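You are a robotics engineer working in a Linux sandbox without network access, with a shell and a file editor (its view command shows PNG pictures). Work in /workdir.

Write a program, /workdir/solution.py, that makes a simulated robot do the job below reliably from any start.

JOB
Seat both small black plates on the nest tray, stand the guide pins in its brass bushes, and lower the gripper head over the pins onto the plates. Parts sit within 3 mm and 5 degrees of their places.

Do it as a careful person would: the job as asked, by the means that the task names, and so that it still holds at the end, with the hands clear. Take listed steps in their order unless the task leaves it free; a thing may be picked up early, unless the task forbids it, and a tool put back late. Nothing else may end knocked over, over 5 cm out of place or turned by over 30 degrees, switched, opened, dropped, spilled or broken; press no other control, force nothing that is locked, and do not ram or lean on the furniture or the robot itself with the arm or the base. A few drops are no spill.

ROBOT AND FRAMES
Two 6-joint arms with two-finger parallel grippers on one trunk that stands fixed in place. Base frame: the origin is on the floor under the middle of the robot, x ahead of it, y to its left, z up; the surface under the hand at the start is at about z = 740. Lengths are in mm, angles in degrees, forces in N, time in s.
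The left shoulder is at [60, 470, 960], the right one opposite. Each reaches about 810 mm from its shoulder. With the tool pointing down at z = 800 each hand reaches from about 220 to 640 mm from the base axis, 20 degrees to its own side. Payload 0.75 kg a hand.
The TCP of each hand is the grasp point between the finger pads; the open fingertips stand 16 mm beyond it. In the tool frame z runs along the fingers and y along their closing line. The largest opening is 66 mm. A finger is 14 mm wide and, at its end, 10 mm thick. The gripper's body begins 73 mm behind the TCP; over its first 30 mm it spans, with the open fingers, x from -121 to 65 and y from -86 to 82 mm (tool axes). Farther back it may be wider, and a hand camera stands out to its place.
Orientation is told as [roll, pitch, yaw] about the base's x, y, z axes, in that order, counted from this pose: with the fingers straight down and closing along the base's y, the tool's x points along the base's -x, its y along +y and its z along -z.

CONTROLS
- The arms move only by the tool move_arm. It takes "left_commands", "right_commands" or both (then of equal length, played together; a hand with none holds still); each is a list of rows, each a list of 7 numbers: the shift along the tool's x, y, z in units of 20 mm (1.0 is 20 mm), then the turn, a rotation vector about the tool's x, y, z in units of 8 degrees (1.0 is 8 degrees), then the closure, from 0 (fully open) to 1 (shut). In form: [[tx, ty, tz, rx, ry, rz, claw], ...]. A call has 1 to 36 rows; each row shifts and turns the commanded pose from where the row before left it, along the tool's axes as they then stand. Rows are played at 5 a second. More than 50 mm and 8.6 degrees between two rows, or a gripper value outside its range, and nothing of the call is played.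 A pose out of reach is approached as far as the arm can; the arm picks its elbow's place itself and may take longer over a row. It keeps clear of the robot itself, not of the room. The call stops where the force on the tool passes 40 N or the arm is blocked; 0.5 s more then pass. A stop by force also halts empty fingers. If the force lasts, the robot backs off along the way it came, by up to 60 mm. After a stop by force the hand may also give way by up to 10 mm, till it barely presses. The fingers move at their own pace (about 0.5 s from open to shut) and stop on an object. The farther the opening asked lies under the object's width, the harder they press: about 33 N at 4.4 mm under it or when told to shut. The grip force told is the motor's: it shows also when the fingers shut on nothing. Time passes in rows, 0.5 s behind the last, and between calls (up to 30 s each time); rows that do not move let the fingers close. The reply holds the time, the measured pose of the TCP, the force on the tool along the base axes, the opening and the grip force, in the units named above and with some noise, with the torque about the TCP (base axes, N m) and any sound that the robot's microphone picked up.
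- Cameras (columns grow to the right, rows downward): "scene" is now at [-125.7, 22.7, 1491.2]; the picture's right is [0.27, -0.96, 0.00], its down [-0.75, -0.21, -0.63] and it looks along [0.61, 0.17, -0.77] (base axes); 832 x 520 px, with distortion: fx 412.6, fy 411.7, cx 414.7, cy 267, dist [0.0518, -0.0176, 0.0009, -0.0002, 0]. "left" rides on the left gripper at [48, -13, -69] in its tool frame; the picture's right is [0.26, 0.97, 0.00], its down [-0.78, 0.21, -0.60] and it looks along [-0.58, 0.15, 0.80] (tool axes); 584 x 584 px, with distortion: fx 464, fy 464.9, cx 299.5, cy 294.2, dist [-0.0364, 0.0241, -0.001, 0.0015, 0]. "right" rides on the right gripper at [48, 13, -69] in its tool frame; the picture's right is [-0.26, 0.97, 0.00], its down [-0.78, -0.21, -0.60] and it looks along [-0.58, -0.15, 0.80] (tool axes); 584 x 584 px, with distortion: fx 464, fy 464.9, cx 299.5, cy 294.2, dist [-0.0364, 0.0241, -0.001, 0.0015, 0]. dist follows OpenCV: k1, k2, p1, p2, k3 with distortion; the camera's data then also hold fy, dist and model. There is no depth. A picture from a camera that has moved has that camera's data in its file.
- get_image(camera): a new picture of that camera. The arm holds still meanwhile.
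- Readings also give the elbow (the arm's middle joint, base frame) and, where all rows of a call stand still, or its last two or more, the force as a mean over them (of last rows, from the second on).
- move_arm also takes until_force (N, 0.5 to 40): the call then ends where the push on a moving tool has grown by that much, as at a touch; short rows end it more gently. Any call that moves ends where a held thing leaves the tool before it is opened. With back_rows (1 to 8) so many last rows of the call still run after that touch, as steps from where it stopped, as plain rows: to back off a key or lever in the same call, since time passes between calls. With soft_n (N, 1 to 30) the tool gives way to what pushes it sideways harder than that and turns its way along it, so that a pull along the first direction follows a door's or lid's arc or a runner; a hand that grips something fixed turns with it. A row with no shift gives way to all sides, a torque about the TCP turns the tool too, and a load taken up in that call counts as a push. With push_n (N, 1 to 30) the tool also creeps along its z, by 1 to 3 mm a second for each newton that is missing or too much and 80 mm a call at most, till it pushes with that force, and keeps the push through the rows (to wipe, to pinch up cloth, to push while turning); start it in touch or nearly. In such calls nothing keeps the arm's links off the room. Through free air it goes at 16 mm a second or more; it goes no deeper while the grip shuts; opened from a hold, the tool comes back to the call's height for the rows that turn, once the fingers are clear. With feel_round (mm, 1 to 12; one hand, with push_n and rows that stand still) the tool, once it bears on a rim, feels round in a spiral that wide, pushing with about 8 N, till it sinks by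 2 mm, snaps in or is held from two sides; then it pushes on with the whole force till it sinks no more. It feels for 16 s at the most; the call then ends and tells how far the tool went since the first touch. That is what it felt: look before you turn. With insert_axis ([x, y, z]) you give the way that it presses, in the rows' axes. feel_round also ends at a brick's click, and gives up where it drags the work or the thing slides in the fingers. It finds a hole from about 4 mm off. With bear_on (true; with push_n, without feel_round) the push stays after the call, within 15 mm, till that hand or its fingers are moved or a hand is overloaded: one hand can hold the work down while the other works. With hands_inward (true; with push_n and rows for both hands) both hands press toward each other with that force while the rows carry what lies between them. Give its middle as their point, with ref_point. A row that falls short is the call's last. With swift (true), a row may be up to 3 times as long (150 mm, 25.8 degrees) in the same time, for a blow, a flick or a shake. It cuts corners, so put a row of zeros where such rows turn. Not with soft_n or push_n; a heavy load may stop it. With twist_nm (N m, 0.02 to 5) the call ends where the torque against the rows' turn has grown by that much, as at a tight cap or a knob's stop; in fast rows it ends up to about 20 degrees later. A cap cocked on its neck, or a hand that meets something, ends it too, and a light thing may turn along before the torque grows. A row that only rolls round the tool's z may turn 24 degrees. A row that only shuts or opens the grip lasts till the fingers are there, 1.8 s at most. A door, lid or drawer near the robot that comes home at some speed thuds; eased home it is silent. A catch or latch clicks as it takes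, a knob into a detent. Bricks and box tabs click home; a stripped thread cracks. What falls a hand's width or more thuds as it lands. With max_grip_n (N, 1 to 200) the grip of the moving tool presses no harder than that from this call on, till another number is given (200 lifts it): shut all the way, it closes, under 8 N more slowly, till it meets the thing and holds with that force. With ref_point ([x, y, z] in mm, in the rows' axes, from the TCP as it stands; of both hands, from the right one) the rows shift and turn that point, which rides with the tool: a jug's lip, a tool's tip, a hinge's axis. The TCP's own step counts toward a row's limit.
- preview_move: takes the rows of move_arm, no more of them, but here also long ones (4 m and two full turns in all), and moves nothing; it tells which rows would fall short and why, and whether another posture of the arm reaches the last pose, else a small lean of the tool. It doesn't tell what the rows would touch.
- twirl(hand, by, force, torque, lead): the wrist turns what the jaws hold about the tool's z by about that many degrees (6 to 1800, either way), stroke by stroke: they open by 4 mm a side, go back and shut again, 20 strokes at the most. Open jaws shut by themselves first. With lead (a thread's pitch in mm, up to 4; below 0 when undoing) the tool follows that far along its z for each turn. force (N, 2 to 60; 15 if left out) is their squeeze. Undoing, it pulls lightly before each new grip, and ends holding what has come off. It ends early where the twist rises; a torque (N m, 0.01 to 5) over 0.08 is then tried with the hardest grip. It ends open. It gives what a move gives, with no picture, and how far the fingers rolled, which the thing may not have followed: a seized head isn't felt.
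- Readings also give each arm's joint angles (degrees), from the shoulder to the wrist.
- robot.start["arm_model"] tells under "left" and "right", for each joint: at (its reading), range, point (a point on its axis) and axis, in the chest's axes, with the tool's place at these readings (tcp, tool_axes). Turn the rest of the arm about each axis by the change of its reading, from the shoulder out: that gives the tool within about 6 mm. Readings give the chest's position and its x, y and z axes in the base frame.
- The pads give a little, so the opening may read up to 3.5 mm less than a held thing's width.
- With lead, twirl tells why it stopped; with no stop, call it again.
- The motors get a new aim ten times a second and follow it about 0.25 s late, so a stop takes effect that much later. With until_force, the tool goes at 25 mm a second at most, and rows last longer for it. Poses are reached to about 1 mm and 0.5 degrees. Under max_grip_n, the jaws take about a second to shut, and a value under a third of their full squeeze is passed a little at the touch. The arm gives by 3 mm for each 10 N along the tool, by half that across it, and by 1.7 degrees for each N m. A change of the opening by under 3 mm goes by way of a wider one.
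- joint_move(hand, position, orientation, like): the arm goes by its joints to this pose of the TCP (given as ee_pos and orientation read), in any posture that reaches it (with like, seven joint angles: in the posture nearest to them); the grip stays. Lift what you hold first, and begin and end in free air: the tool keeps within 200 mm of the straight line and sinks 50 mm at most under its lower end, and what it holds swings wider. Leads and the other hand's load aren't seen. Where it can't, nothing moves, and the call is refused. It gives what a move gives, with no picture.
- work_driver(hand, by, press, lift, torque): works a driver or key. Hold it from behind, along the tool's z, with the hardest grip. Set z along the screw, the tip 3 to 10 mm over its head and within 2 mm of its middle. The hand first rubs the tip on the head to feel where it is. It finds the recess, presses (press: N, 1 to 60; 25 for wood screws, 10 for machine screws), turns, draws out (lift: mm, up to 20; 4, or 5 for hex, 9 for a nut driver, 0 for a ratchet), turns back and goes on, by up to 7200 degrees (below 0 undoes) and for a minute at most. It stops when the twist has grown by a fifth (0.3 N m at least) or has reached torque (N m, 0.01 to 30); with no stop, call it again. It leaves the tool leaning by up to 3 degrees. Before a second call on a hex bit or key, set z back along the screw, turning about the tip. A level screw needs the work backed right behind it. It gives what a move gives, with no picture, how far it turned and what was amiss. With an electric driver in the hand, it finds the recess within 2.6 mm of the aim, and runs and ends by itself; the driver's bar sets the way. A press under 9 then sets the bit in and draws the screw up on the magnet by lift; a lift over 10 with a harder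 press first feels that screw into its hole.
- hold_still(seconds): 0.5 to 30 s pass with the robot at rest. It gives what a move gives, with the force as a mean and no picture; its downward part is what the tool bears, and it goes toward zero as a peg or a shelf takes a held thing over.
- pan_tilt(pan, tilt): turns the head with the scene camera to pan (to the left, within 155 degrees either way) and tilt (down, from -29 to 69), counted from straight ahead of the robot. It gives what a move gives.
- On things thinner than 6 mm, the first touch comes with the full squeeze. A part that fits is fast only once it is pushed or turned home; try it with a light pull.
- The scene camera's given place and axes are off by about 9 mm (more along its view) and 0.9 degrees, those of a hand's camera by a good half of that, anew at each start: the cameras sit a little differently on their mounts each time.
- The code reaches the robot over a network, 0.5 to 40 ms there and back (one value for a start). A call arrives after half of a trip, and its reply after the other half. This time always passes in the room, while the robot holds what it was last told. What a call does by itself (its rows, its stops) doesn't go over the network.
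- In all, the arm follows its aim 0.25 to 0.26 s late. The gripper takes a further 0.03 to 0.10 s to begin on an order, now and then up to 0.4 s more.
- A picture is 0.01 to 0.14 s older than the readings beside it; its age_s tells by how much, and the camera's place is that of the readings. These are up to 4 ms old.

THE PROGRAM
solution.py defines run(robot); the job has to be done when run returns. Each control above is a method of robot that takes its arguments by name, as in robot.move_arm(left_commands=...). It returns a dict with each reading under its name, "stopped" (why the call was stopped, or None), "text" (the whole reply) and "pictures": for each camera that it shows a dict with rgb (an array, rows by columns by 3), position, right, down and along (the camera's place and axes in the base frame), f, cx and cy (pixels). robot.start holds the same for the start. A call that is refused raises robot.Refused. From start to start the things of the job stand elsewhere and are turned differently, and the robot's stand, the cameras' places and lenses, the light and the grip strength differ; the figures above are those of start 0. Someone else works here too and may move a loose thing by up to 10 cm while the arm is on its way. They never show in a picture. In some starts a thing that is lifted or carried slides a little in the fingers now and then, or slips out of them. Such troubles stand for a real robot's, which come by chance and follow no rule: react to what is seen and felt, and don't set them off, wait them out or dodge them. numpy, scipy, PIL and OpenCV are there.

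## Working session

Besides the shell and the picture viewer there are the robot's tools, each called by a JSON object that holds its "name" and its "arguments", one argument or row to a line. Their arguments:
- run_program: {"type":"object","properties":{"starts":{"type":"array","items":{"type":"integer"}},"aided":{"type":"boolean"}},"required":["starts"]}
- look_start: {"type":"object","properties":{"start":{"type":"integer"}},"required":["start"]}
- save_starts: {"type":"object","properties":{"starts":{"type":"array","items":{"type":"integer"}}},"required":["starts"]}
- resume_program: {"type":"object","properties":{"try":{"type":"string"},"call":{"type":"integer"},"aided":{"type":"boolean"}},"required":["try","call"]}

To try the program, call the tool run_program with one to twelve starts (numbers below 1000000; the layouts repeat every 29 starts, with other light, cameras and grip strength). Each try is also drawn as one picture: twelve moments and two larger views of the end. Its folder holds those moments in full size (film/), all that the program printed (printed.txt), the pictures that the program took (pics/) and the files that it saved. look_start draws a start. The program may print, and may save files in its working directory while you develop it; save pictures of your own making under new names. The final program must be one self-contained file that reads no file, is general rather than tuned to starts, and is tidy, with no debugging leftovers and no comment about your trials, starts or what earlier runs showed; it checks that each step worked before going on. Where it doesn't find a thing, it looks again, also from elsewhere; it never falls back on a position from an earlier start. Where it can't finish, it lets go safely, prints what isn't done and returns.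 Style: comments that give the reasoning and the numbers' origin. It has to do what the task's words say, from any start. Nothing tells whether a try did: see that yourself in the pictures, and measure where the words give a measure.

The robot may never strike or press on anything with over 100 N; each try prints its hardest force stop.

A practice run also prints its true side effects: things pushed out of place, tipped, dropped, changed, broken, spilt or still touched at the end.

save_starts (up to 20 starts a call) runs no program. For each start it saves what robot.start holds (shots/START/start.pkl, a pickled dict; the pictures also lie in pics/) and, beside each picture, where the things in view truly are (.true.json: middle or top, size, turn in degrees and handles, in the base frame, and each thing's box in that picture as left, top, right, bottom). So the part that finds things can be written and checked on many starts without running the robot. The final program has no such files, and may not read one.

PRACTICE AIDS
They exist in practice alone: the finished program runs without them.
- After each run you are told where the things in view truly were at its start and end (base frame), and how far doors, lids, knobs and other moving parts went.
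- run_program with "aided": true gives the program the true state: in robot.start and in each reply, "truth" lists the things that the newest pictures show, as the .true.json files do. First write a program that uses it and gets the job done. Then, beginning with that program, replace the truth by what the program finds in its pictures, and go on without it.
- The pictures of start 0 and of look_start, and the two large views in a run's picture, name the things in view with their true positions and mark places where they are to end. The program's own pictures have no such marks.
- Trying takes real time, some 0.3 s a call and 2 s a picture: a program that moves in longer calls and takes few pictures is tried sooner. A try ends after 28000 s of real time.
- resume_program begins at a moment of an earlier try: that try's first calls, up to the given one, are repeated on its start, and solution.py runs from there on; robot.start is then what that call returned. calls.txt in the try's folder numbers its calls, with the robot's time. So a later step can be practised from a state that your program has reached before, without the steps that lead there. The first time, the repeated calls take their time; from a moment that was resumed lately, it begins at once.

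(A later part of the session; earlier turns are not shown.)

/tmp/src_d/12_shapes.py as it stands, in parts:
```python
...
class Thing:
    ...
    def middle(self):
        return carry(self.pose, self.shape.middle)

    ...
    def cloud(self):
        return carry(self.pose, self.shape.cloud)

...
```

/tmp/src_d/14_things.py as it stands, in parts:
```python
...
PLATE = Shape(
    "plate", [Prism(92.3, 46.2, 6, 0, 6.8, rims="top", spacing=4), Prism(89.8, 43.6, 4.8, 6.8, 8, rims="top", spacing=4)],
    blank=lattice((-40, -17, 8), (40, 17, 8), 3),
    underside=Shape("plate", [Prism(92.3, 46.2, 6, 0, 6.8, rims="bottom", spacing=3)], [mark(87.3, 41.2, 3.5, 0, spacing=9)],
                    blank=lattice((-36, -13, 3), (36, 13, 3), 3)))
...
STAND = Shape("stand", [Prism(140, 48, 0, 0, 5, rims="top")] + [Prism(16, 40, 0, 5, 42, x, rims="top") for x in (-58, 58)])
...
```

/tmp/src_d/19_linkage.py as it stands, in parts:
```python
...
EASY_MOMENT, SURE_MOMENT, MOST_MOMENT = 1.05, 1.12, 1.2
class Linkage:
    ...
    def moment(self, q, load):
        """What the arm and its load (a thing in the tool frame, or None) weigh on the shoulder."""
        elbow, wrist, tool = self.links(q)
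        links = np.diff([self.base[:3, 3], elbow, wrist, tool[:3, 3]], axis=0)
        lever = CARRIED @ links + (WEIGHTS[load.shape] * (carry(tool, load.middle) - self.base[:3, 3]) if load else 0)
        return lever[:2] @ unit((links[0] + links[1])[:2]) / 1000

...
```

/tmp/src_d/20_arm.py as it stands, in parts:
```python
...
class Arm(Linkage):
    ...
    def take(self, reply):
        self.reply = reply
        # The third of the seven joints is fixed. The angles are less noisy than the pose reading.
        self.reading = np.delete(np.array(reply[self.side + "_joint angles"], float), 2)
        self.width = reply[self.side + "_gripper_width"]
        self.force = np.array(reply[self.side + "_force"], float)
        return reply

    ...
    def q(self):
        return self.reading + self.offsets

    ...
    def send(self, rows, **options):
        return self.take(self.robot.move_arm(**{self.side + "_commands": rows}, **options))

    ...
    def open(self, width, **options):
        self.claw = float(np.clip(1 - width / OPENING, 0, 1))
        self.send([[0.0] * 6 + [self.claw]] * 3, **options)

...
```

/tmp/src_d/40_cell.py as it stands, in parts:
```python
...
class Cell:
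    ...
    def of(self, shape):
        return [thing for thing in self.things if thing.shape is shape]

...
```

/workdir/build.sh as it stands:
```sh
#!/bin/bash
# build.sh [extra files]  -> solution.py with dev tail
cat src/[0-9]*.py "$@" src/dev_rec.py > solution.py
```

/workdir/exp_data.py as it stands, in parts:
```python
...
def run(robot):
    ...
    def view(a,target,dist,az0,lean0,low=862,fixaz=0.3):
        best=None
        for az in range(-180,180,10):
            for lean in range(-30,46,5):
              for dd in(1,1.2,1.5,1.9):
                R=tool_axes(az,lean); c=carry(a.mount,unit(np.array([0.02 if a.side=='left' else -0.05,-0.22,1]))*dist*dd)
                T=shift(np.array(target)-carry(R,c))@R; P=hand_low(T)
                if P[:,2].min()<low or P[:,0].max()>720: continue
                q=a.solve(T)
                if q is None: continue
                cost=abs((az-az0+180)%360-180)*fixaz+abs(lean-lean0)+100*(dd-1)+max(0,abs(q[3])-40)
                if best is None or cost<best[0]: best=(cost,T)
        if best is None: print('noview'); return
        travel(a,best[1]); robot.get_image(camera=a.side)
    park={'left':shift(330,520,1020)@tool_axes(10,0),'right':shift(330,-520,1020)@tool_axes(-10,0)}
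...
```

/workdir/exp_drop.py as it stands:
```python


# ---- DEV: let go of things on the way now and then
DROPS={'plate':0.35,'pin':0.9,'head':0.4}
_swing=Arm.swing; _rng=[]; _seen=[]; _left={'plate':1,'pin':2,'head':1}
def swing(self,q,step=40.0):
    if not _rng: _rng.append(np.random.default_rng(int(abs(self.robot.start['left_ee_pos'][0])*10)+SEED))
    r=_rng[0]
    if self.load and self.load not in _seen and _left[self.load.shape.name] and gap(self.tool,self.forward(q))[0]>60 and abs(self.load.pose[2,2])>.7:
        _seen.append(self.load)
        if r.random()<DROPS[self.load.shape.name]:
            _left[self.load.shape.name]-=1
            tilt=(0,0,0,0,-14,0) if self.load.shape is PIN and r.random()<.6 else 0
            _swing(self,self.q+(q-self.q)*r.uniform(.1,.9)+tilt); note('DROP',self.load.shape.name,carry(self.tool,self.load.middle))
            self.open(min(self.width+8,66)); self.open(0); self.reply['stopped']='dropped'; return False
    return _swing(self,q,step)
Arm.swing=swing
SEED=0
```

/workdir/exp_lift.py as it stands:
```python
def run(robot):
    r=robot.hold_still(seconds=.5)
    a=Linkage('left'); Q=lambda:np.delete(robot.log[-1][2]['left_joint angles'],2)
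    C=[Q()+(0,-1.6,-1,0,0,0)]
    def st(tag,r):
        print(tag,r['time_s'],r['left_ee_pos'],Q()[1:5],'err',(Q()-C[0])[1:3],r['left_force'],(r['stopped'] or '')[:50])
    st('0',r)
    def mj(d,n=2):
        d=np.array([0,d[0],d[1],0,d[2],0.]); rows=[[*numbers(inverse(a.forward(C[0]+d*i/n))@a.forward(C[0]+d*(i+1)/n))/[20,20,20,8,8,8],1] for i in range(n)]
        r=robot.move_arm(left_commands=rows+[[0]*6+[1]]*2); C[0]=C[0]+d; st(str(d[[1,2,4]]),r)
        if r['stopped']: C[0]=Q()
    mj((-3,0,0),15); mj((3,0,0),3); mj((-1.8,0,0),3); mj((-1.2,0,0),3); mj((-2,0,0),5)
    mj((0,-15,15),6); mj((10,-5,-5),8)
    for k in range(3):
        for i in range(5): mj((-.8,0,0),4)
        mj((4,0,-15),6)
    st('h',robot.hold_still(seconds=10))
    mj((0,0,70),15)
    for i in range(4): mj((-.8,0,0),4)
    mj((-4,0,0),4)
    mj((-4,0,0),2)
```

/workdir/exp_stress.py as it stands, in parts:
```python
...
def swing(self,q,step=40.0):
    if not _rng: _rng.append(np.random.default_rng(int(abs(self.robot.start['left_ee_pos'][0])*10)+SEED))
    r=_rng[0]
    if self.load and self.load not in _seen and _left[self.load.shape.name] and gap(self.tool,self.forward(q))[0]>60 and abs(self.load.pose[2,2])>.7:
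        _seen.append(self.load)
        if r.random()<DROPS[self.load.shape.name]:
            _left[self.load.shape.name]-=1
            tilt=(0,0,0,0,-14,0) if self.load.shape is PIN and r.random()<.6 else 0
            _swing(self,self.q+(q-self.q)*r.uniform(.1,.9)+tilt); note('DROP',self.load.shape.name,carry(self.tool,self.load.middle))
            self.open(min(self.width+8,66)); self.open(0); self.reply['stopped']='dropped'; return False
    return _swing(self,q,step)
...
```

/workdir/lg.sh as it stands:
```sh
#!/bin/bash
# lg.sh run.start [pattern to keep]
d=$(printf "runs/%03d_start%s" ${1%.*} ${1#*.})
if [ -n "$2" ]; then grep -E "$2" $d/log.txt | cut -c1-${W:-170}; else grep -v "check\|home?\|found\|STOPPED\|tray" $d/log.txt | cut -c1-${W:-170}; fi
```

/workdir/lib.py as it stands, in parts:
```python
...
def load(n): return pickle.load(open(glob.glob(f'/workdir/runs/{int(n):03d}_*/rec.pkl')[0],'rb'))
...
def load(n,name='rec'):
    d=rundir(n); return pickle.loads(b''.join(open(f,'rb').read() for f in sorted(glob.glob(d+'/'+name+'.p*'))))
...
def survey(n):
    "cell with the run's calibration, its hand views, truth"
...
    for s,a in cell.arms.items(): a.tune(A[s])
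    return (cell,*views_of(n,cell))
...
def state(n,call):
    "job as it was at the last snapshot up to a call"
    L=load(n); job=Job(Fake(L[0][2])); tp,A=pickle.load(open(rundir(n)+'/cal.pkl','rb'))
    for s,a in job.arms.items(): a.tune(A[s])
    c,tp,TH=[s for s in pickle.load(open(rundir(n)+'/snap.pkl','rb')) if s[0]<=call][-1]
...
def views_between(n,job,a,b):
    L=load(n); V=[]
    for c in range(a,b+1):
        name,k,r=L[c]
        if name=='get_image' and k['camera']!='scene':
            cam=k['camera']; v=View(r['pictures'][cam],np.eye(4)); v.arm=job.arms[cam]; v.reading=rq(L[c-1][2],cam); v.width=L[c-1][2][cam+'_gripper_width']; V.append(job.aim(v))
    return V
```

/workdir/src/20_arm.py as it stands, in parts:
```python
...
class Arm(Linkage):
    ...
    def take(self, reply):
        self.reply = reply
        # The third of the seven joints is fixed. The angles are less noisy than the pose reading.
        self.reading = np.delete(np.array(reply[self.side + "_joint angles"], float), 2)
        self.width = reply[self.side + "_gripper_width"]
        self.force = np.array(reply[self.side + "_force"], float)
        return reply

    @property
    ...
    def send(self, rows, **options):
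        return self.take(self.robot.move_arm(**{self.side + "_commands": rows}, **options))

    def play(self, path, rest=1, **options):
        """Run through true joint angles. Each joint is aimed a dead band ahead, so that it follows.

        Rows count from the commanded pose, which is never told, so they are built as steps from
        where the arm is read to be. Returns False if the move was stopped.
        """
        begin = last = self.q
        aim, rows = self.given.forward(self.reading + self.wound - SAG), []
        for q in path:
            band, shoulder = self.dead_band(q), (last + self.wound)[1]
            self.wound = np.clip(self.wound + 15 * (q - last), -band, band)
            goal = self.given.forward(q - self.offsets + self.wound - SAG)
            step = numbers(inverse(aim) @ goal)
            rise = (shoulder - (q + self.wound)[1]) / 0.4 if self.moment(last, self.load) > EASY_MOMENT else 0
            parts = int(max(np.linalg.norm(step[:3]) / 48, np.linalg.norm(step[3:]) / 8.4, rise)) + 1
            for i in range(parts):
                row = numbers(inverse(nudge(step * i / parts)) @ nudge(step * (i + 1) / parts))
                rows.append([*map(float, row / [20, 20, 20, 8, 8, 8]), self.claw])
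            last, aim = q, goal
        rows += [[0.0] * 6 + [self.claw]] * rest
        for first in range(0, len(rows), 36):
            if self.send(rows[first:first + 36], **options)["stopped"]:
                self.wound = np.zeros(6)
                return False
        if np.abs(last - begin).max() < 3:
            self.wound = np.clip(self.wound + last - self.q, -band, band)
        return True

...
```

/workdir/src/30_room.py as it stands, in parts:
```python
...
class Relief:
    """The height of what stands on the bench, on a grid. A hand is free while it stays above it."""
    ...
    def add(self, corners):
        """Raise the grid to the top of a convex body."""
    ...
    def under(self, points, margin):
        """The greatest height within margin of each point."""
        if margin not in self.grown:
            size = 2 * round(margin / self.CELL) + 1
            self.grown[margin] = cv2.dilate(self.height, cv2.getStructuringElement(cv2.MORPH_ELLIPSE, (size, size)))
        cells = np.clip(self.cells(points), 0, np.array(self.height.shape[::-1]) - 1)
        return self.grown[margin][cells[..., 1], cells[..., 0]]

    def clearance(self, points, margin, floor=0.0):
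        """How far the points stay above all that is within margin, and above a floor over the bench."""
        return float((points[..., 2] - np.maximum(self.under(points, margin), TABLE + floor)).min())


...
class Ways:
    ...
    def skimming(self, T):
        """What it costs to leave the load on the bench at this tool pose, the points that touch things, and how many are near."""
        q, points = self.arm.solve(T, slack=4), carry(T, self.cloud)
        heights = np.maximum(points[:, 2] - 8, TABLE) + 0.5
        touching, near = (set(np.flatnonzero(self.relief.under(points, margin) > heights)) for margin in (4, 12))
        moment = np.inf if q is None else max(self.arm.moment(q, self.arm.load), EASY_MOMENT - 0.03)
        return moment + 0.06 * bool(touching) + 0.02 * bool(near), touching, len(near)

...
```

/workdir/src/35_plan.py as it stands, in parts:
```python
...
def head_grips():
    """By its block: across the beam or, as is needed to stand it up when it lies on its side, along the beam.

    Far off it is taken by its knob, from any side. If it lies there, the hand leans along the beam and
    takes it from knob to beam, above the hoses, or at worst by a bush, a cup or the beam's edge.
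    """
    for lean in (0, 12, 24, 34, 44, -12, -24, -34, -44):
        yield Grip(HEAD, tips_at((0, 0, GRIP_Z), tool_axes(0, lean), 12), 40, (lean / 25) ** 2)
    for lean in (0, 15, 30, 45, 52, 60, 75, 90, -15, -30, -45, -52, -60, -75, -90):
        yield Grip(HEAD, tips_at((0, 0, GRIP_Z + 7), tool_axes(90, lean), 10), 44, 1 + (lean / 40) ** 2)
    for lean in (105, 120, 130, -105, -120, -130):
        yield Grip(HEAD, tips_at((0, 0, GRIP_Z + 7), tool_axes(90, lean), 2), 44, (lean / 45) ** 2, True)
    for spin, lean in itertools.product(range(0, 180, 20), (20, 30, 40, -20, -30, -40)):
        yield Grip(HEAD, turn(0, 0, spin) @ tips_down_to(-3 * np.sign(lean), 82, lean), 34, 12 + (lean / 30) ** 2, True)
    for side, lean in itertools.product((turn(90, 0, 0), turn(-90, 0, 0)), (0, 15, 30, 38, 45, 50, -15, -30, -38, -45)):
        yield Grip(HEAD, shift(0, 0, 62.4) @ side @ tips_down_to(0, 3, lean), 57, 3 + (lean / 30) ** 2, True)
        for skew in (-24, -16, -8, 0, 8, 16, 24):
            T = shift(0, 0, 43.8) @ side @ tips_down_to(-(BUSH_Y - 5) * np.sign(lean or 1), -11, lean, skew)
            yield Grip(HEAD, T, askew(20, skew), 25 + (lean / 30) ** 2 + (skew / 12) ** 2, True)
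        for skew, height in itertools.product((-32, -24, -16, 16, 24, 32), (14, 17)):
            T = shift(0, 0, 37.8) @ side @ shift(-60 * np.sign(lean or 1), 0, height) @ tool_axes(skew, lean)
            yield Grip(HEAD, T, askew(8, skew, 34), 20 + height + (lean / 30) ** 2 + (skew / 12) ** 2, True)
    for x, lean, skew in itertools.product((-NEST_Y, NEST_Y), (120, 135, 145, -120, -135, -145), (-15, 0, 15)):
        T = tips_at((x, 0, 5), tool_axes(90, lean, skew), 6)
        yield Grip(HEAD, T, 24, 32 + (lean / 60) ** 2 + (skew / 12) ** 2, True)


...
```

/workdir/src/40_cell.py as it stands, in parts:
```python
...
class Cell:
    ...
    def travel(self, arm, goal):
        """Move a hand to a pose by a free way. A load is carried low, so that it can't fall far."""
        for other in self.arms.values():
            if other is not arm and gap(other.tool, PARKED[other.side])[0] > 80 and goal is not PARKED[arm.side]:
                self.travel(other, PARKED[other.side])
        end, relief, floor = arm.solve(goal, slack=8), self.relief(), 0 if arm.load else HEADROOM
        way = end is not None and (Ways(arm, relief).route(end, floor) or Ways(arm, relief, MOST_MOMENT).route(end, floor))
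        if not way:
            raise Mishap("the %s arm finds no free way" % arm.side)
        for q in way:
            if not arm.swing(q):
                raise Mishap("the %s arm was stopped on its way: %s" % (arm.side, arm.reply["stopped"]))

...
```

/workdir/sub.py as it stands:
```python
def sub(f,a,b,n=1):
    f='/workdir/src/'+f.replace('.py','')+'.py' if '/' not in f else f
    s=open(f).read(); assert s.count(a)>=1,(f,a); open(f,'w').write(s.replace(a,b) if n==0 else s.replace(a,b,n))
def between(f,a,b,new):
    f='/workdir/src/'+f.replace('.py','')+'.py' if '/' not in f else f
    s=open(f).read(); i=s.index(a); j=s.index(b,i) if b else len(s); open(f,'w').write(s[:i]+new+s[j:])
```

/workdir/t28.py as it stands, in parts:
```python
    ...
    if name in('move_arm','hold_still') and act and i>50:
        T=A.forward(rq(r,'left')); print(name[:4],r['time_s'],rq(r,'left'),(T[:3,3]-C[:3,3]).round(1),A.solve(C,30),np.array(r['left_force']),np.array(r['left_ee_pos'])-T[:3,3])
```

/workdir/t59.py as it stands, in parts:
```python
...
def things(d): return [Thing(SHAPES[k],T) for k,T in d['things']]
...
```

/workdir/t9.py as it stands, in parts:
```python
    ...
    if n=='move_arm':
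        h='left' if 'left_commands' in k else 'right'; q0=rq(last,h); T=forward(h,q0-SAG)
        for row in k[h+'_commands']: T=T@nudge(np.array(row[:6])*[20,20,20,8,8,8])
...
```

```bash
cd /workdir && ls runs/044_start20 | head -20; sed -n 264,275p runs/044_start20/calls.txt | cut -c1-400; cat src/dev_rec.py; sed -n 30,80p lib.py
```

```text
cal.pkl
calls.txt
ev.part00
ev.part01
ev.part02
film
film.png
log.txt
pics
printed.txt
rec.part00
rec.part01
rec.part02
rec.part03
rec.part04
snap.pkl
solution.py
264 707.0 s move_arm
265 708.1 s hold_still
266 708.1 s get_image
267 728.3 s move_arm
268 733.5 s move_arm
269 737.7 s move_arm
270 739.4 s move_arm
271 740.2 s move_arm
272 741.2 s hold_still
273 741.2 s get_image
274 753.9 s move_arm
275 756.2 s move_arm


# ---- DEV ONLY
import pickle as _pickle, time as _time, traceback as _tb
np.set_printoptions(suppress=True,precision=1,linewidth=170)
_R=[None]; _EV=[]; _CELL=[]
_init=Cell.__init__
def _i(s,*a): _init(s,*a); _CELL.append(s)
Cell.__init__=_i
def note(*a):
    with open('log.txt','a') as f: print('[%d]'%(len(_R[0].log)-1 if _R[0] else 0),*[('%.2f'%x if isinstance(x,(float,np.floating)) else x) for x in a],file=f)
def keep(tag,view,things):
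    "remember a view with the things fitted in it"
    _EV.append((tag,len(_R[0].log)-1,view.rgb,view.focal,view.centre,view.clear,view.camera,[(t.shape.name,t.pose) for t in things]))
_SN=[]
def snap(c): _SN.append((len(_R[0].log)-1,c.tray.pose,[(t.shape.name,t.pose) for t in c.things]))
def truth(name,near):
    for n,k,r in _R[0].log[::-1]:
        if 'truth' in r and (n=='get_image'):
            c=[t for t in r['truth'] if name in t['name'] and t['name']!='pin block' and 'centre' in t]
            if not c: return None
            t=min(c,key=lambda t:np.linalg.norm(np.array(t['centre'])-near)); return t['centre'],t['yaw'],t['tilt']
class Rec:
    def __init__(s,robot): s.r=robot; s.start=robot.start; s.Refused=robot.Refused; s.log=[('start',{},robot.start)]
    def __getattr__(s,n):
        def f(**k):
            r=getattr(s.r,n)(**k); s.log.append((n,k,r))
            if r.get('stopped'): note('STOPPED',r['stopped'][11:75])
            return r
        return f
_run=run
def run(robot):
    r=_R[0]=Rec(robot)
    try: _run(r)
    except Exception: note('CRASH',_tb.format_exc()); print('CRASH',_tb.format_exc()[-150:])
    if _CELL and _CELL[0].tray: _pickle.dump((_CELL[0].tray.pose,{s:a.errors for s,a in _CELL[0].arms.items()}),open('cal.pkl','wb'))
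    for name,data in (('rec',r.log),('ev',_EV)):
        b=_pickle.dumps(data)
        for i in range(0,len(b),30000000): open('%s.part%02d'%(name,i//30000000),'wb').write(b[i:i+30000000])
    _pickle.dump(_SN,open('snap.pkl','wb'))
    print('calls',len(r.log),'pics',sum(l[0]=='get_image' for l in r.log),'cpu',round(_time.process_time()))
def rundir(n):
    n=str(n); return glob.glob('/workdir/runs/%03d_start%s'%(int(n.split('.')[0]),n.split('.')[1] if '.' in n else '*'))[0]
def load(n,name='rec'):
    d=rundir(n); return pickle.loads(b''.join(open(f,'rb').read() for f in sorted(glob.glob(d+'/'+name+'.p*'))))
class Fake:
    def __init__(s,start): s.start=start
def views_of(n,cell):
    V=[]; tr={}
    for t in load(n)[0][2].get('truth',[]): tr[(t['name'],tuple(t['centre']))]=t
    for cam,shot,r,truth in pics(n):
        for t in truth or []: tr[(t['name'],tuple(t['centre']))]=t
        if cam=='scene': cell.scene=View(shot,given(shot)); continue
        v=View(shot,np.eye(4)); v.arm=cell.arms[cam]; v.reading=rq(r,cam); v.width=r[cam+'_gripper_width']; V.append(cell.aim(v))
    return V,list(tr.values())
def survey(n):
    "cell with the run's calibration, its hand views, truth"
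    L=load(n); cell=Cell(Fake(L[0][2])); tp,A=pickle.load(open(rundir(n)+'/cal.pkl','rb')); cell.tray=Thing(TRAY,tp); cell.origin=np.array([*tp[:2,3],TABLE])
    for s,a in cell.arms.items(): a.tune(A[s])
    return (cell,*views_of(n,cell))
def savecal(cell,f='cal.pkl'): pickle.dump((cell.tray.pose,{s:a.errors for s,a in cell.arms.items()}),open(f,'wb'))
SETS=['12.0']+['13.%d'%s for s in(1,9,10,12,13,20,23,24,26)]
SHAPES={s.name:s for s in (TRAY,PLATE,PIN,HEAD,BLOCK,CASE,REST,STAND)}
def state(n,call):
    "job as it was at the last snapshot up to a call"
    L=load(n); job=Job(Fake(L[0][2])); tp,A=pickle.load(open(rundir(n)+'/cal.pkl','rb'))
    for s,a in job.arms.items(): a.tune(A[s])
    c,tp,TH=[s for s in pickle.load(open(rundir(n)+'/snap.pkl','rb')) if s[0]<=call][-1]
    job.tray=Thing(TRAY,tp); job.origin=np.array([*tp[:2,3],TABLE]); job.things=[Thing(SHAPES[k],T) for k,T in TH]; return job
def note(*a):
    if os.environ.get('V'): print(*a)
def keep(*a): pass
def snap(*a): pass
def truth(*a): pass
def views_between(n,job,a,b):
    L=load(n); V=[]
    for c in range(a,b+1):
        name,k,r=L[c]
        if name=='get_image' and k['camera']!='scene':
            cam=k['camera']; v=View(r['pictures'][cam],np.eye(4)); v.arm=job.arms[cam]; v.reading=rq(L[c-1][2],cam); v.width=L[c-1][2][cam+'_gripper_width']; V.append(job.aim(v))
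    return V
```

```bash
cd /workdir && cat > /tmp/a.py <<'EOF'
from lib import *
L=load('44.20')
for i in range(266,273):
    name,k,r=L[i]
    if name=='move_arm':
        rows=np.array(k.get('left_commands')); print(i,len(rows),np.abs(rows[:,:6]).sum(0),r['stopped'],r['left_joint angles'],r['left_force']); print('   ',r['text'][:200].replace('\n',' | '))
    else: print(i,name)
EOF
python - < /tmp/a.py
```

```text
266 get_image
267 9 [1.48 4.88 2.07 0.73 0.15 0.87] None [18.5, 59.6, 0.0, 38.4, 32.7, 55.2, 136.8] [-10.2, 3.1, -3.4]
    time_s: 728.3 | left_ee_pos: [676.4, 170.1, 866.0] | left_orientation: [10.6, 39.0, 134.6] | left_force: [-10.2, 3.1, -3.4] | left_mean force: [-8.09, 2.52, -2.87] | left_ft_torque: [0.04, -0.14, 0.04] | left_gri
268 23 [2.02 0.33 1.85 1.03 1.06 0.87] None [20.4, 54.6, 0.0, 60.9, 46.1, 29.5, 115.0] [8.3, -2.9, -4.8]
    time_s: 733.5 | left_ee_pos: [670.8, 167.9, 819.1] | left_orientation: [-2.2, 46.9, 127.6] | left_force: [8.3, -2.9, -4.8] | left_ft_torque: [0.09, 0.14, -0.08] | left_gripper_width: 43.6 | left_gripper_force: 33
269 36 [4.34 2.45 3.65 4.81 1.05 5.07] None [26.8, 50.7, 0.0, 69.1, 5.1, 10.7, 174.6] [7.3, -3.0, -5.7]
    time_s: 737.7 | left_ee_pos: [668.0, 159.9, 824.3] | left_orientation: [0.5, 49.5, 152.7] | left_force: [7.3, -3.0, -5.7] | left_ft_torque: [0.08, 0.13, -0.04] | left_gripper_width: 43.6 | left_gripper_force: 33.
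270 36 [3.49 5.51 3.64 3.42 0.25 3.06] None [26.4, 49.0, 0.0, 72.0, 7.0, 9.5, 174.6] [8.8, -4.5, -7.2]
    time_s: 739.4 | left_ee_pos: [662.1, 165.7, 827.6] | left_orientation: [2.9, 49.4, 155.8] | left_force: [8.8, -4.5, -7.2] | left_ft_torque: [0.12, 0.06, -0.04] | left_gripper_width: 43.6 | left_gripper_force: 32.
271 1 [0. 0. 0. 0. 0. 0.] None [26.4, 48.9, 0.0, 72.0, 7.0, 9.5, 174.6] [8.2, -3.3, -6.8]
    time_s: 740.2 | left_ee_pos: [662.1, 165.8, 827.9] | left_orientation: [2.9, 49.5, 155.8] | left_force: [8.2, -3.3, -6.8] | left_mean force: [7.64, -3.8, -7.4] | left_ft_torque: [0.1, 0.06, -0.04] | left_gripper_
272 hold_still
```

```bash
cd /workdir && cat > /tmp/a.py <<'EOF'
from lib import *
L=load('44.20')
r=L[269][2]; print([k for k in r]); print(r['text'][-700:])
EOF
python - < /tmp/a.py
```

```text
['stopped', 'text', 'time_s', 'left_ee_pos', 'left_orientation', 'left_force', 'left_ft_torque', 'left_gripper_width', 'left_gripper_force', 'left_joint angles', 'left_elbow', 'left hand out of reach, approached as far as the arm can', 'right_ee_pos', 'right_orientation', 'right_force', 'right_ft_torque', 'right_gripper_width', 'right_gripper_force', 'right_joint angles', 'right_elbow', "left joints allow a turn about the tool's z of", 'chest position', 'chest axes', 'head pan, tilt', 'truth', 'pictures']
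.7, 0.0, 69.1, 5.1, 10.7, 174.6]
left_elbow: [300.5, 348.9, 1106.5]
left hand out of reach, approached as far as the arm can: row 18 (row 18: joint 6 at its end (1 is at the shoulder); short by 5.0 mm and 3.0 degrees)
right_ee_pos: [325.1, -521.1, 1018.8]
right_orientation: [0.2, 2.3, -10.2]
right_force: [0.6, 0.8, -0.3]
right_ft_torque: [-0.02, -0.03, -0.01]
right_gripper_width: 63.2
right_gripper_force: 0.0
right_joint angles: [-11.1, -14.7, 0.0, 113.7, 0.3, 83.4, -0.8]
right_elbow: [41.0, -466.3, 1264.6]
left joints allow a turn about the tool's z of: [350.0, 0.0]
chest position: [0.1, -0.1, 959.1]
chest axes: [[1.0, 0.0, 0.0], [0.0, 1.0, 0.0], [0.0, 0.0, 1.0]]
head pan, tilt: [2.9, 50.0]
```

```bash
cd /workdir && df -h . | tail -1; ls runs | wc -l; cat > /tmp/a.py <<'EOF'
from lib import *
import collections
keys=collections.Counter()
for d in sorted(glob.glob('runs/0[34]*_start*')):
    if not glob.glob(d+'/rec.p*') or int(d[5:8])<33: continue
    n='%d.%s'%(int(d[5:8]),d.split('start')[1])
    try: L=load(n)
    except Exception as e: continue
    for i,(name,k,r) in enumerate(L):
        for key in r:
            keys[key.replace('left','').replace('right','')]+=1
            if 'out of reach' in key: print(n,i,len(k.get('left_commands') or k.get('right_commands')),r[key])
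print(keys)
EOF
python - < /tmp/a.py | cut -c1-900
```

```text
/dev/vda        252G  6.5G   75G   8% /
117
41.57 338 17 row 15 (row 15: joint 2 at its end (1 is at the shoulder); short by 5.0 mm and 0.0 degrees)
41.57 385 23 row 22 (row 22: joint 2 at its end (1 is at the shoulder); short by 5.0 mm and 0.0 degrees)
41.57 424 18 row 14 (row 14: joint 2 at its end (1 is at the shoulder); short by 5.0 mm and 0.0 degrees)
42.57 102 3 row 1 (row 1: the arm can't take that pose from this posture; short by 0.0 mm and 4.0 degrees)
44.20 269 36 row 18 (row 18: joint 6 at its end (1 is at the shoulder); short by 5.0 mm and 3.0 degrees)
44.20 270 36 row 6 (row 6: joint 6 at its end (1 is at the shoulder); short by 9.0 mm and 6.0 degrees)
Counter({'_ee_pos': 12678, '_orientation': 12678, '_force': 12678, '_ft_torque': 12678, '_gripper_width': 12678, '_gripper_force': 12678, '_joint angles': 12678, '_elbow': 12678, '_mean force': 8454, 'stopped': 8005, 'text': 8005, 'truth': 8005, 'pictures': 8005, 'time_s': 6339, 'chest position': 6339, 'chest axes': 6339, 'head pan, tilt': 6339, " joints allow a turn about the tool's z of": 4548, 'taken': 1666, 'the  tool went since the first touch': 90, 'stops so far': 65, 'stopped in row 3 ( hand)': 60, 'stopped in row 4 ( hand)': 48, 'arm_model': 27, 'stopped in row 2 ( hand)': 9, ' hand out of reach, approached as far as the arm can': 6, 'heard': 5, 'stopped in row 7 ( hand)': 5, 'stopped in row 5 ( hand)': 3, 'stopped in row 9 ( hand)': 1, 'stopped in row 6 ( hand)': 1, 'stopped in row 13 ( hand)': 1, 'stopped in row 10 ( hand)': 1, 'stopped in row 11 ( hand)': 1})
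```

```bash
cd /workdir && cat src/17z_find.py src/14_things.py; grep -n "STAND\|^PLATE\|^REST" src/12_shapes.py; W=140 ./lg.sh 44.8 "found|check stand|check parking" | head -30
```

```text
# ---------------------------------------------------------------- finding things

def resting(shape, height, about_x=0.0, about_y=0.0):
    """A shape's pose with its middle at a height over the bench, and tilted."""
    return shift(0, 0, TABLE + height) @ turn(about_x, about_y, 0) @ shift(-shape.middle)


# How each thing may lie. A plate may be propped on a rib or a case by its end or by its side.
RESTS = {
    HEAD: [resting(HEAD, 45.4), resting(HEAD, 49, 0, 5), resting(HEAD, 53), resting(HEAD, 20, 90)],
    PLATE: [resting(PLATE, z) for z in (4, 20)] + [resting(PLATE, 12, 0, 11), resting(PLATE, 16, 0, 17),
                                                   resting(PLATE, 13, 21), resting(PLATE, 8, 8)],
    **{shape: [shift(0, 0, TABLE)] for shape in (BLOCK, CASE, REST, STAND)}}
# And after a fall: anyhow on the tray or on other things.
ODD_RESTS = {
    HEAD: [resting(HEAD, z, *tilt) for z in (24, 32, 40, 50, 58) for tilt in ((90, 0), (70, 0), (110, 0), (90, 10), (90, -10))]
    + [resting(HEAD, z, *tilt) for z in (52, 60, 68, 76, 82) for tilt in ((0, 0), (0, 12), (20, 0))],
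    PLATE: [resting(PLATE, z, *tilt) for z in range(12, 45, 4) for tilt in ((0, 0), (0, 10), (0, 22), (15, 0), (35, 0))]}


def grounded(thing):
    """The thing, raised if its fit has sunk it into the bench."""
    thing.pose = shift(0, 0, max(TABLE - thing.corners[:, 2].min(), 0)) @ thing.pose
    return thing


def homes(shape, things):
    """The poses in which these things house a part: its places on the tray, and for a pin the block's holes."""
    return ([tray.pose @ place for tray in things if tray.shape is TRAY for place in PLACES.get(shape, ())]
            + [block.pose @ hole for block in things if block.shape is BLOCK and shape is PIN for hole in HOLES])


def astray(thing, others):
    """Whether it is a pin that is neither in the block nor in a bush."""
    return thing.shape is PIN and all(np.linalg.norm(carry(home, PIN.middle) - thing.middle) > 10 for home in homes(PIN, others))


def refit(thing, views, reaches, spread, others):
    """Like refine, but a pin that is astray is fitted by its gleam."""
    return refine_pin(thing, views, others) if astray(thing, others) else refine(thing, views, reaches, spread, others)


def either_way_up(thing, views, reaches, spread, others):
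    """Like refit. A plate has one outline from both sides, so if it fits poorly it is tried the other way up.

    Taken for the wrong way up, a plate's top scores about 0.25 less, but its underside hardly less at all.
    In doubt it stays as it was thought to be.
    """
    fits = [refit(thing, views, reaches, spread, others)]
    if thing.shape is PLATE and fits[0].score < 0.86:
        fits.append(refine(Thing(PLATE, thing.pose @ FLIP), views, reaches, spread, others))
    return max(fits, key=lambda found: found.score + 0.1 * (found.pose[2, 2] < 0) + 0.03 * (found is fits[0]))


def showing(thing, views, most=5):
    """The views that show a thing best: much of it, and from near."""
    shares = [view.shows(view.project(thing.corners)).mean() for view in views]
    worth = [share / np.linalg.norm(view.camera[:3, 3] - thing.middle) for share, view in zip(shares, views)]
    return [views[i] for i in np.argsort(worth)[::-1] if shares[i] > 0.4][:most]


def find(guesses, views, others, doubted, least):
    """The thing that fits the views best, or None if no guess leads to one that scores at least so much.

    Real things score 0.7 to 0.98, and mistaken ones seldom over 0.6. Where a mistake was made before, it takes more.
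    """
    best = None
    for guess in guesses:
        near = showing(guess, views)
        if least < 0.85 and near:
            spread = (6, 6, 4, 8, 8, 6) if guess.shape in PLACES else (6, 6, 1, 0.3, 0.3, 6)
            found = either_way_up(guess, near, (8, 4, 2), spread, others)
            sunk = min(other.shape.distance(carry(inverse(other.pose), found.cloud)) for other in others) < -5
            sights = unit(found.middle - [view.camera[:3, 3] for view in near])  # along these it can't be told from another
            same = [other for other in others + doubted if other.shape is guess.shape
                    and np.linalg.norm(np.cross(sights, other.middle - found.middle), axis=1).max() < 8]
            merit = found.score - 0.12 * len(same)
            if merit > least and found.support > 80 and not sunk and all(other in doubted for other in same):
                best, least = found, merit
    return best


# The things of the job, measured in pictures from several sides. Each stands on its z = 0.
NEST_Y, BUSH_Y, BUSH_TOP = 32.0, 84.0, 34.0
TRAY = Shape(
    "tray",
    [Prism(114.5, 199.2, 0, 0, 13.5, rims="top", spacing=8)]
    + [Prism(89, 43.5, 5, 13.5, 28, y=y, rims="", spacing=99) for y in (-NEST_Y, NEST_Y)]
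    + [Prism(85, 38.8, 4, 28, 31.3, y=y, rims="top") for y in (-NEST_Y, NEST_Y)]
    + [cylinder(20.2, 13.5, BUSH_TOP, y=y, rims="top", spacing=3) for y in (-BUSH_Y, BUSH_Y)],
    marks=[mark(5.8, 5.8, 2.9, 31.3, y=y) for y in (-NEST_Y, NEST_Y)]
    + [mark(13.6, 13.6, 6.8, BUSH_TOP, y=y) for y in (-BUSH_Y, BUSH_Y)],
    lines=[mark(75, 29, 3.5, 31.3, y=y) for y in (-NEST_Y, NEST_Y)])

# Black glass with a bright bevel, and hollow within a flat rim below. The sides mirror what is round them,
# so their far edge doesn't show.
PLATE = Shape(
    "plate", [Prism(92.3, 46.2, 6, 0, 6.8, rims="top", spacing=4), Prism(89.8, 43.6, 4.8, 6.8, 8, rims="top", spacing=4)],
    blank=lattice((-40, -17, 8), (40, 17, 8), 3),
    underside=Shape("plate", [Prism(92.3, 46.2, 6, 0, 6.8, rims="bottom", spacing=3)], [mark(87.3, 41.2, 3.5, 0, spacing=9)],
                    blank=lattice((-36, -13, 3), (36, 13, 3), 3)))
FLIP = shift(0, 0, 8) @ turn(180, 0, 0)  # turns a plate over in its own place
PIN_LENGTH = 94.0
PIN_SLIDE = 44.0  # so much of it stands out behind the pads, so it can slide as far and still be held
# Both ends taper over 3 mm. They tell where along its axis the pin is, so they get many points.
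PIN = Shape("pin", [cylinder(12, 3.2, PIN_LENGTH - 3.2, spacing=3), cylinder(8.4, 0, PIN_LENGTH, rims="", spacing=199)],
            marks=[mark(8.4, 8.4, 4.2, z, spacing=1.5) for z in (0, PIN_LENGTH)])
BLOCK = Shape("pin block", [Prism(100, 40, 0, 0, 25)])
HOLES = [shift(x, 0, 5) for x in (-25, 25)]  # where the pins stand in it
# A beam with a bush at each end, two cups bolted under it, and a block with a knob on top.
BEAM_Z, GRIP_Z = 34.0, 61.0  # the beam's underside, and the block's middle
HEAD = Shape(
    "head",
    [Prism(196, 29.8, 0, BEAM_Z, 41.7, spacing=6), Prism(43.8, 39.8, 0, 41.7, 79.8), cylinder(33.7, 79.8, 90.8, rims="top")]
    + [cylinder(21, 41.7, 53.6, x, rims="top", spacing=3) for x in (-BUSH_Y, BUSH_Y)]
    + [cylinder(21.6, 0, 2.5, x, rims="bottom", spacing=3) for x in (-NEST_Y, NEST_Y)]
    + [cylinder(12, 2.5, 47, x, rims="", spacing=99) for x in (-NEST_Y, NEST_Y)]
    + [cylinder(6, 47, 53, x, rims="", spacing=99) for x in (-NEST_Y, NEST_Y)],
    marks=[mark(14.7, 14.7, 7.35, 53.6, x) for x in (-BUSH_Y, BUSH_Y)]
    + [mark(15.7, 15.7, 7.85, BEAM_Z, x) for x in (-BUSH_Y, BUSH_Y)])
# Other loose things on the bench, which the hands have to miss.
STAND = Shape("stand", [Prism(140, 48, 0, 0, 5, rims="top")] + [Prism(16, 40, 0, 5, 42, x, rims="top") for x in (-58, 58)])
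REST = Shape("rest", [Prism(150, 75, 0, 0, 4, rims="top")] + [Prism(150, 7.6, 0, 4, 16, y=y, rims="top") for y in (-28, 28)])
CASE = Shape("case", [Prism(98, 52, 0, 0, 16)])
# Where the parts belong in the tray's frame, in the order of the job.
# A plate is hollow and drops over its nest's boss onto the ledge; a pin stands on the tray's base.
PLACES = {PLATE: [shift(0, y, 28) for y in (NEST_Y, -NEST_Y)], PIN: [shift(0, y, 13.5) for y in (BUSH_Y, -BUSH_Y)],
          HEAD: [shift(0, 0, 36) @ turn(0, 0, 90)]}
WEIGHTS = {PLATE: 0.05, PIN: 0.08, HEAD: 0.44}  # kg, from the force readings
[72]   found head 0.90 [685.3 213.9 784.5] [-0.1  0.1 78. ] ([686.0, 208.0, 785.0], -102.0, 0)
[72]   found plate 0.92 [497.7 218.6 742.1] [  -0.5    0.5 -132.7] ([499.0, 214.0, 744.0], 137.0, 0)
[72]   found plate 0.91 [500.1 -31.5 752.8] [  17.9   -6.5 -114.7] ([500.0, -35.0, 755.0], -27.0, 15)
[72]   found case 0.94 [ 370.5 -152.4  746.4] [ 0.1  0.1 93.3] ([370.0, -155.0, 748.0], -87.0, 0)
[72]   found case 0.97 [ 490.5 -151.2  746.6] [ 0.1  0.1 88.7] ([490.0, -155.0, 748.0], -92.0, 0)
[72]   found pin block 0.89 [334.   27.9 751.1] [  0.5   0.5 155. ] None
[72]   found rest 0.96 [487.   45.7 746.3] [-0.   0.  85.5] ([487.0, 42.0, 748.0], -95.0, 0)
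[72]   found stand 0.93 [604.1 200.  759.4] [ 0.1  0.1 90.3] None
[72]   found pin 0.75 [356.9  17.2 791.6] [  1.   -0.2 155. ] ([357.0, 14.0, 792.0], -115.0, 0)
[72]   found pin 0.75 [311.7  38.4 792.2] [  0.1   0.4 155. ] ([312.0, 35.0, 792.0], -115.0, 0)
[103]   check stand 0.91 0.92 175 [ 0.  -1.1 -2.2  0.2  0.  -0.1]
[103]   found plate 0.93 [432.   63.6 753.4] [  16.8   -6.5 -147.7] ([432.0, 60.0, 754.0], -60.0, 13)
[156]   check stand 0.95 0.94 156 [-1.2  0.  -1.3  0.2  0.2 -0.1]
[156]   found plate 0.85 [582.5 194.1 761.4] [-2.3 -1.4 89.7] ([499.0, 214.0, 744.0], 137.0, 0)
[174]   check stand 0.92 0.93 462 [-0.  -0.1 -1.5  0.2  0.2 -0.1]
[212]   check stand 0.92 0.91 763 [ 0.2 -0.1 -1.6  0.1  0.3 -0.1]
[212]   found plate 0.86 [343.7 176.9 772.2] [-8.  -3.1  3.7] ([345.0, 173.0, 773.0], 93.0, 9)
[377]   check stand 0.62 0.63 346 [-0.6 -0.4 -2.1  0.1  0.2 -0.1]
[377]   found head 0.86 [548.1 295.2 788.1] [ -5.9   3.3 139.2] ([549.0, 291.0, 789.0], -41.0, 5)
[430]   check stand 0.95 0.94 155 [-0.8 -0.6 -0.9  0.4  0.  -0.3]
```

```bash
cd /workdir && cat > /tmp/e.py <<'EOF'
from sub import *
sub('17z_find', """Where a mistake was made before, it takes more.
    \"\"\"
    best = None
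""", """It takes more where a mistake was made before,
    and in mid-air once the things to lie on are known: the stand's base looks like a plate.
    \"\"\"
    best, ground = None, any(other.shape is STAND for other in others) and Relief(others)
""")
sub('17z_find', "merit = found.score - 0.12 * len(same)", "merit = found.score - 0.12 * len(same) - 0.2 * (ground and ground.clearance(found.cloud, 4) > 6)")
sub('20_arm', """        self.reply = reply
""", """        self.stopped = reply["stopped"] or next((key for key in reply if "out of reach" in key), None)
""")
sub('20_arm', """        self.force = np.array(reply[self.side + "_force"], float)
        return reply
""", """        self.force = np.array(reply[self.side + "_force"], float)  # DEV
""")
sub('20_arm', """        return self.take(self.robot.move_arm(""", """        self.take(self.robot.move_arm(""")
sub('20_arm', """            if self.send(rows[first:first + 36], **options)["stopped"]:
""", """            self.send(rows[first:first + 36], **options)
            if self.stopped:
""")
sub('40_cell', 'arm.reply["stopped"]', 'arm.stopped')
sub('30_room', """        moment = np.inf if q is None else max(self.arm.moment(q, self.arm.load), EASY_MOMENT - 0.03)
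        return moment + 0.06""", """        if q is None:
            return np.inf, touching, len(near)
        if q[4] < 20 or abs(q[5]) > 160:  # from here the wrist may swing against its stop, which counts as a touch
            touching.add("stop")
        return max(self.arm.moment(q, self.arm.load), EASY_MOMENT - 0.03) + 0.06""")
EOF
PYTHONPATH=.:$PYTHONPATH python /tmp/e.py; grep -n "\.reply\|\.force" src/*.py exp_*.py | grep -v "# DEV" | cut -c1-150; sed -i "s/self.reply\['stopped'\]=/self.stopped=/" exp_stress.py exp_drop.py; python -c "
import pickle;d=pickle.load(open('shots/0/start.pkl','rb'));print(d.get('stopped','NOKEY'))"; cat t96.py | head -20; cat t94.py | head -30
```

```text
exp_drop.py:15:            self.open(min(self.width+8,66)); self.open(0); self.reply['stopped']='dropped'; return False
exp_feel.py:12:    note('FELT',r['stopped'],[l for l in r['text'].split('\n') if ':' not in l[:24] or 'feel' in l or 'felt' in l or 'time' in l],arm.m
exp_stress.py:15:            self.open(min(self.width+8,66)); self.open(0); self.reply['stopped']='dropped'; return False
exp_touch.py:18:                a.line(shift(0,0,-2.5)@a.tool); out.append('%.1f/%.0f'%(carry(a.tool,finger_points(20))[:,2].min()-TABLE,a.force[2]))
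exp_touch.py:19:                if a.force[2]>11: break
None
from lib import *
def lastviews(n,shape,k=2,c=9999,half=130):
    L=load(n); job=state(n,c); c=min(c,len(L)-1); V=views_between(n,job,max(c-25,1),c)
    t=[t for t in job.of(shape) if not job.placed(t)][-1]; I=[]
    print(n,t.middle,numbers(t.pose)[3:],[ (x['centre'],x['yaw'],x['tilt']) for x in [r for m,_,r in L[:c] if m=='get_image'][-1]['truth'] if shape.name in x['name']])
    for v in showing(t,V,k):
        uv=v.project(t.middle[None])[0].astype(int); a=np.clip(uv-half,0,584-2*half); s=220/half
        I.append(cv2.resize(draw(v,[t],s)[int(a[1]*s):int(a[1]*s)+440,int(a[0]*s):int(a[0]*s)+440],(440,440)))
    return I
if __name__=='__main__':
    grid(lastviews('43.8',PLATE)+lastviews('43.16',PLATE)+lastviews('43.20',HEAD,half=220),3)
from lib import *
import time
START=load('41.57')[0][2]
def state2(n,call):
    job=Job(Fake(START)); tp,A=pickle.load(open(rundir(n)+'/cal.pkl','rb'))
    for s,a in job.arms.items(): a.tune(A[s])
    S=pickle.load(open(rundir(n)+'/snap.pkl','rb')); c,tp,TH=[s for s in S if s[0]<=call][-1]
    job.tray=Thing(TRAY,tp); job.origin=np.array([*tp[:2,3],TABLE]); job.things=[Thing(SHAPES[k],T) for k,T in TH]; return job
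def headcall(n):
    import re
    return int(re.search(r'\[(\d+)\] PLAN head',open(rundir(n)+'/log.txt').read()).group(1))
if __name__=='__main__':
  I=[]
  for n in sys.argv[1:]:
    job=state2(n,headcall(n)); thing,st=job.choose(HEAD); arm=st.arm
    job.things.remove(thing); arm.reading=arm.solve(st.pose@st.grip.pose)-arm.offsets; arm.width=st.grip.width; arm.load=Thing(HEAD,inverse(st.grip.pose))
    R=job.relief(); im=cv2.applyColorMap(np.clip((R.height-TABLE)*3,0,255).astype('u1'),cv2.COLORMAP_VIRIDIS); im=cv2.resize(im,None,fx=2,fy=2,interpolation=cv2.INTER_NEAREST)
    m0=arm.moment(arm.q,arm.load); q0=arm.q; T0=arm.tool
    for up in (0,45,72):
        arm.reading=arm.solve(shift(0,0,up)@T0,slack=20)-arm.offsets
        t=time.time(); way=Ways(arm,R).haul(); t=time.time()-t
        if way: break
    print(n,'grip',round(st.grip.width),'m %.3f'%m0,'up',up,'t %.1f'%t,way and (round(way[0][0]-q0[0]),len(way[1]),'%.3f'%arm.moment(arm.solve(way[1][-1],slack=4),arm.load),[len(Ways(arm,R).skimming(T)[1]) for T in way[1][:8]]))
    for T,col in [(T0,(255,255,255))]+([(way[1][len(way[1])//3],(0,160,255)),(way[1][-1],(0,0,255))] if way else []):
        for s in HEAD.solids: cv2.polylines(im,[cv2.convexHull(np.round(carry(T@arm.load.pose,s.corners)[:,:2]-R.LOW).astype('i4'))],True,col,1)
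    if way:
        for T in way[1]: cv2.circle(im,tuple(np.round(T[:2,3]-R.LOW).astype(int).tolist()),2,(255,0,255),-1)
        job.things.append(Thing(HEAD,way[1][-1]@arm.load.pose)); arm.load=None; thing,st=job.choose(HEAD); print('   next',round(st.grip.width),'%.1f'%job.plan.pick(thing.pose)[0],'m %.3f'%st.arm.moment(st.arm.solve(st.pose@st.grip.pose),st.grip.load))
    I.append(im[800-50:800+400,400:850][::-1].copy())
  grid(I,3)
```

```bash
cd /workdir && cat > t99.py <<'EOF'
from lib import *
import lib
lib.note=lambda *a: print(*[('%.2f'%x if isinstance(x,float) else x) for x in a]) if 'found' in a[0] or 'MOVED' in a[0] else None
for n,a,b in (('44.8',144,156),('44.20',204,216)):
    job=state(n,b); 
    ghost=[t for t in job.of(PLATE) if abs(t.middle[2]-761)<1.5 and t.middle[0]>540]; print(len(ghost)); job.things.remove(ghost[0])
    job.survey(views_between(n,job,a,b),0.75)
EOF
python t99.py; python t94.py 42.57 42.39 42.9 44.8 44.20 2>&1 | cut -c1-160
```

```text
1
  found plate 0.88 [582.55 194.13 761.28] [  1.59  -2.06 -89.99] None
1
  found plate 0.76 [545.99 111.12 760.74] [-2.7  -0.84 75.46] None
42.57 grip 22 m 1.279 up 0 t 1.6 (0, 17, '1.021', [68, 64, 51, 36, 16, 6, 2, 0])
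   next 57 15.4 m 1.127
42.39 grip 20 m 1.255 up 0 t 1.4 (0, 16, '1.012', [82, 60, 38, 20, 8, 2, 0, 0])
   next 57 15.3 m 1.120
42.9 grip 24 m 1.297 up 45 t 0.5 (-9, 3, '1.267', [0, 0, 0])
   next 24 53.7 m 1.293
44.8 grip 44 m 1.285 up 0 t 7.9 (0, 23, '1.012', [0, 0, 0, 0, 0, 0, 0, 0])
   next 40 0.0 m 1.044
44.20 grip 44 m 1.260 up 0 t 6.7 (0, 21, '1.021', [0, 0, 0, 0, 0, 0, 0, 0])
   next 40 0.0 m 1.060
```

```bash
cd /workdir && cat > /tmp/e.py <<'EOF'
from sub import *
sub('17z_find', "            merit = found.score - 0.12 * len(same) - 0.2 * (ground and ground.clearance(found.cloud, 4) > 6)\n",
"""            afloat = ground and np.abs(found.cloud[:, 2] - ground.under(found.cloud, 2)).min() > 6
            merit = found.score - 0.12 * len(same) - 0.2 * afloat
""")
sub('35_plan', "24, 32 + (lean", "24, 70 + (lean")
EOF
PYTHONPATH=.:$PYTHONPATH python /tmp/e.py; python t99.py;  python t94.py 42.9 43.20 2>&1 | cut -c1-160; W=150 ./lg.sh 42.9 "PLAN head|HAUL|hauled|MISHAP"
```

```text
1
1
42.9 grip 24 m 1.318 up 45 t 1.2 (-9, 16, '1.082', [0, 0, 0, 0, 0, 0, 0, 0])
   next 57 17.7 m 1.205
43.20 grip 44 m 1.272 up 45 t 9.3 (18, 13, '1.095', [0, 0, 0, 0, 0, 0, 0, 0])
   next 44 1.7 m 1.131
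[209] PLAN head 0 66.44 ('left', 24, 38, np.float64(29.894865528538606))
[229] HAUL -9.00 [ 45.3  94.5 -78.4] -5.00 [-128.    85.4    0. ] 1.010
[234] hauled [-3.1 -2.9 -2.4  0.2  0.8 -0.1] [ 4.8 -2.4 -5.4]
[240] PLAN head 0 15.93 ('left', 57, 30, 66.0)
[268] PLAN head 0 4.71 ('left', 44, 45, 52)
[282] HAUL 0.00 [-0.   0.  -0.4] -15.00 [-18.8  14.6   0. ] 1.096
[285] hauled [-3.1 -6.4  0.2 -0.   0.1 -0.7] [ 4.6 -3.4 -3.5]
```

```bash
cd /workdir && sed -i 's/if q\[4\] < 20 or abs/if q[4] < 16 or abs/' src/30_room.py && python t94.py 42.9 44.20 2>&1 | cut -c1-160 && ./build.sh && python -c "import solution"
```

```text
42.9 grip 24 m 1.318 up 45 t 1.5 (-9, 18, '1.035', [0, 0, 0, 0, 0, 0, 0, 0])
   next 57 16.4 m 1.157
44.20 grip 44 m 1.260 up 0 t 8.1 (0, 21, '1.021', [0, 0, 0, 0, 0, 0, 0, 0])
   next 40 0.0 m 1.060
```

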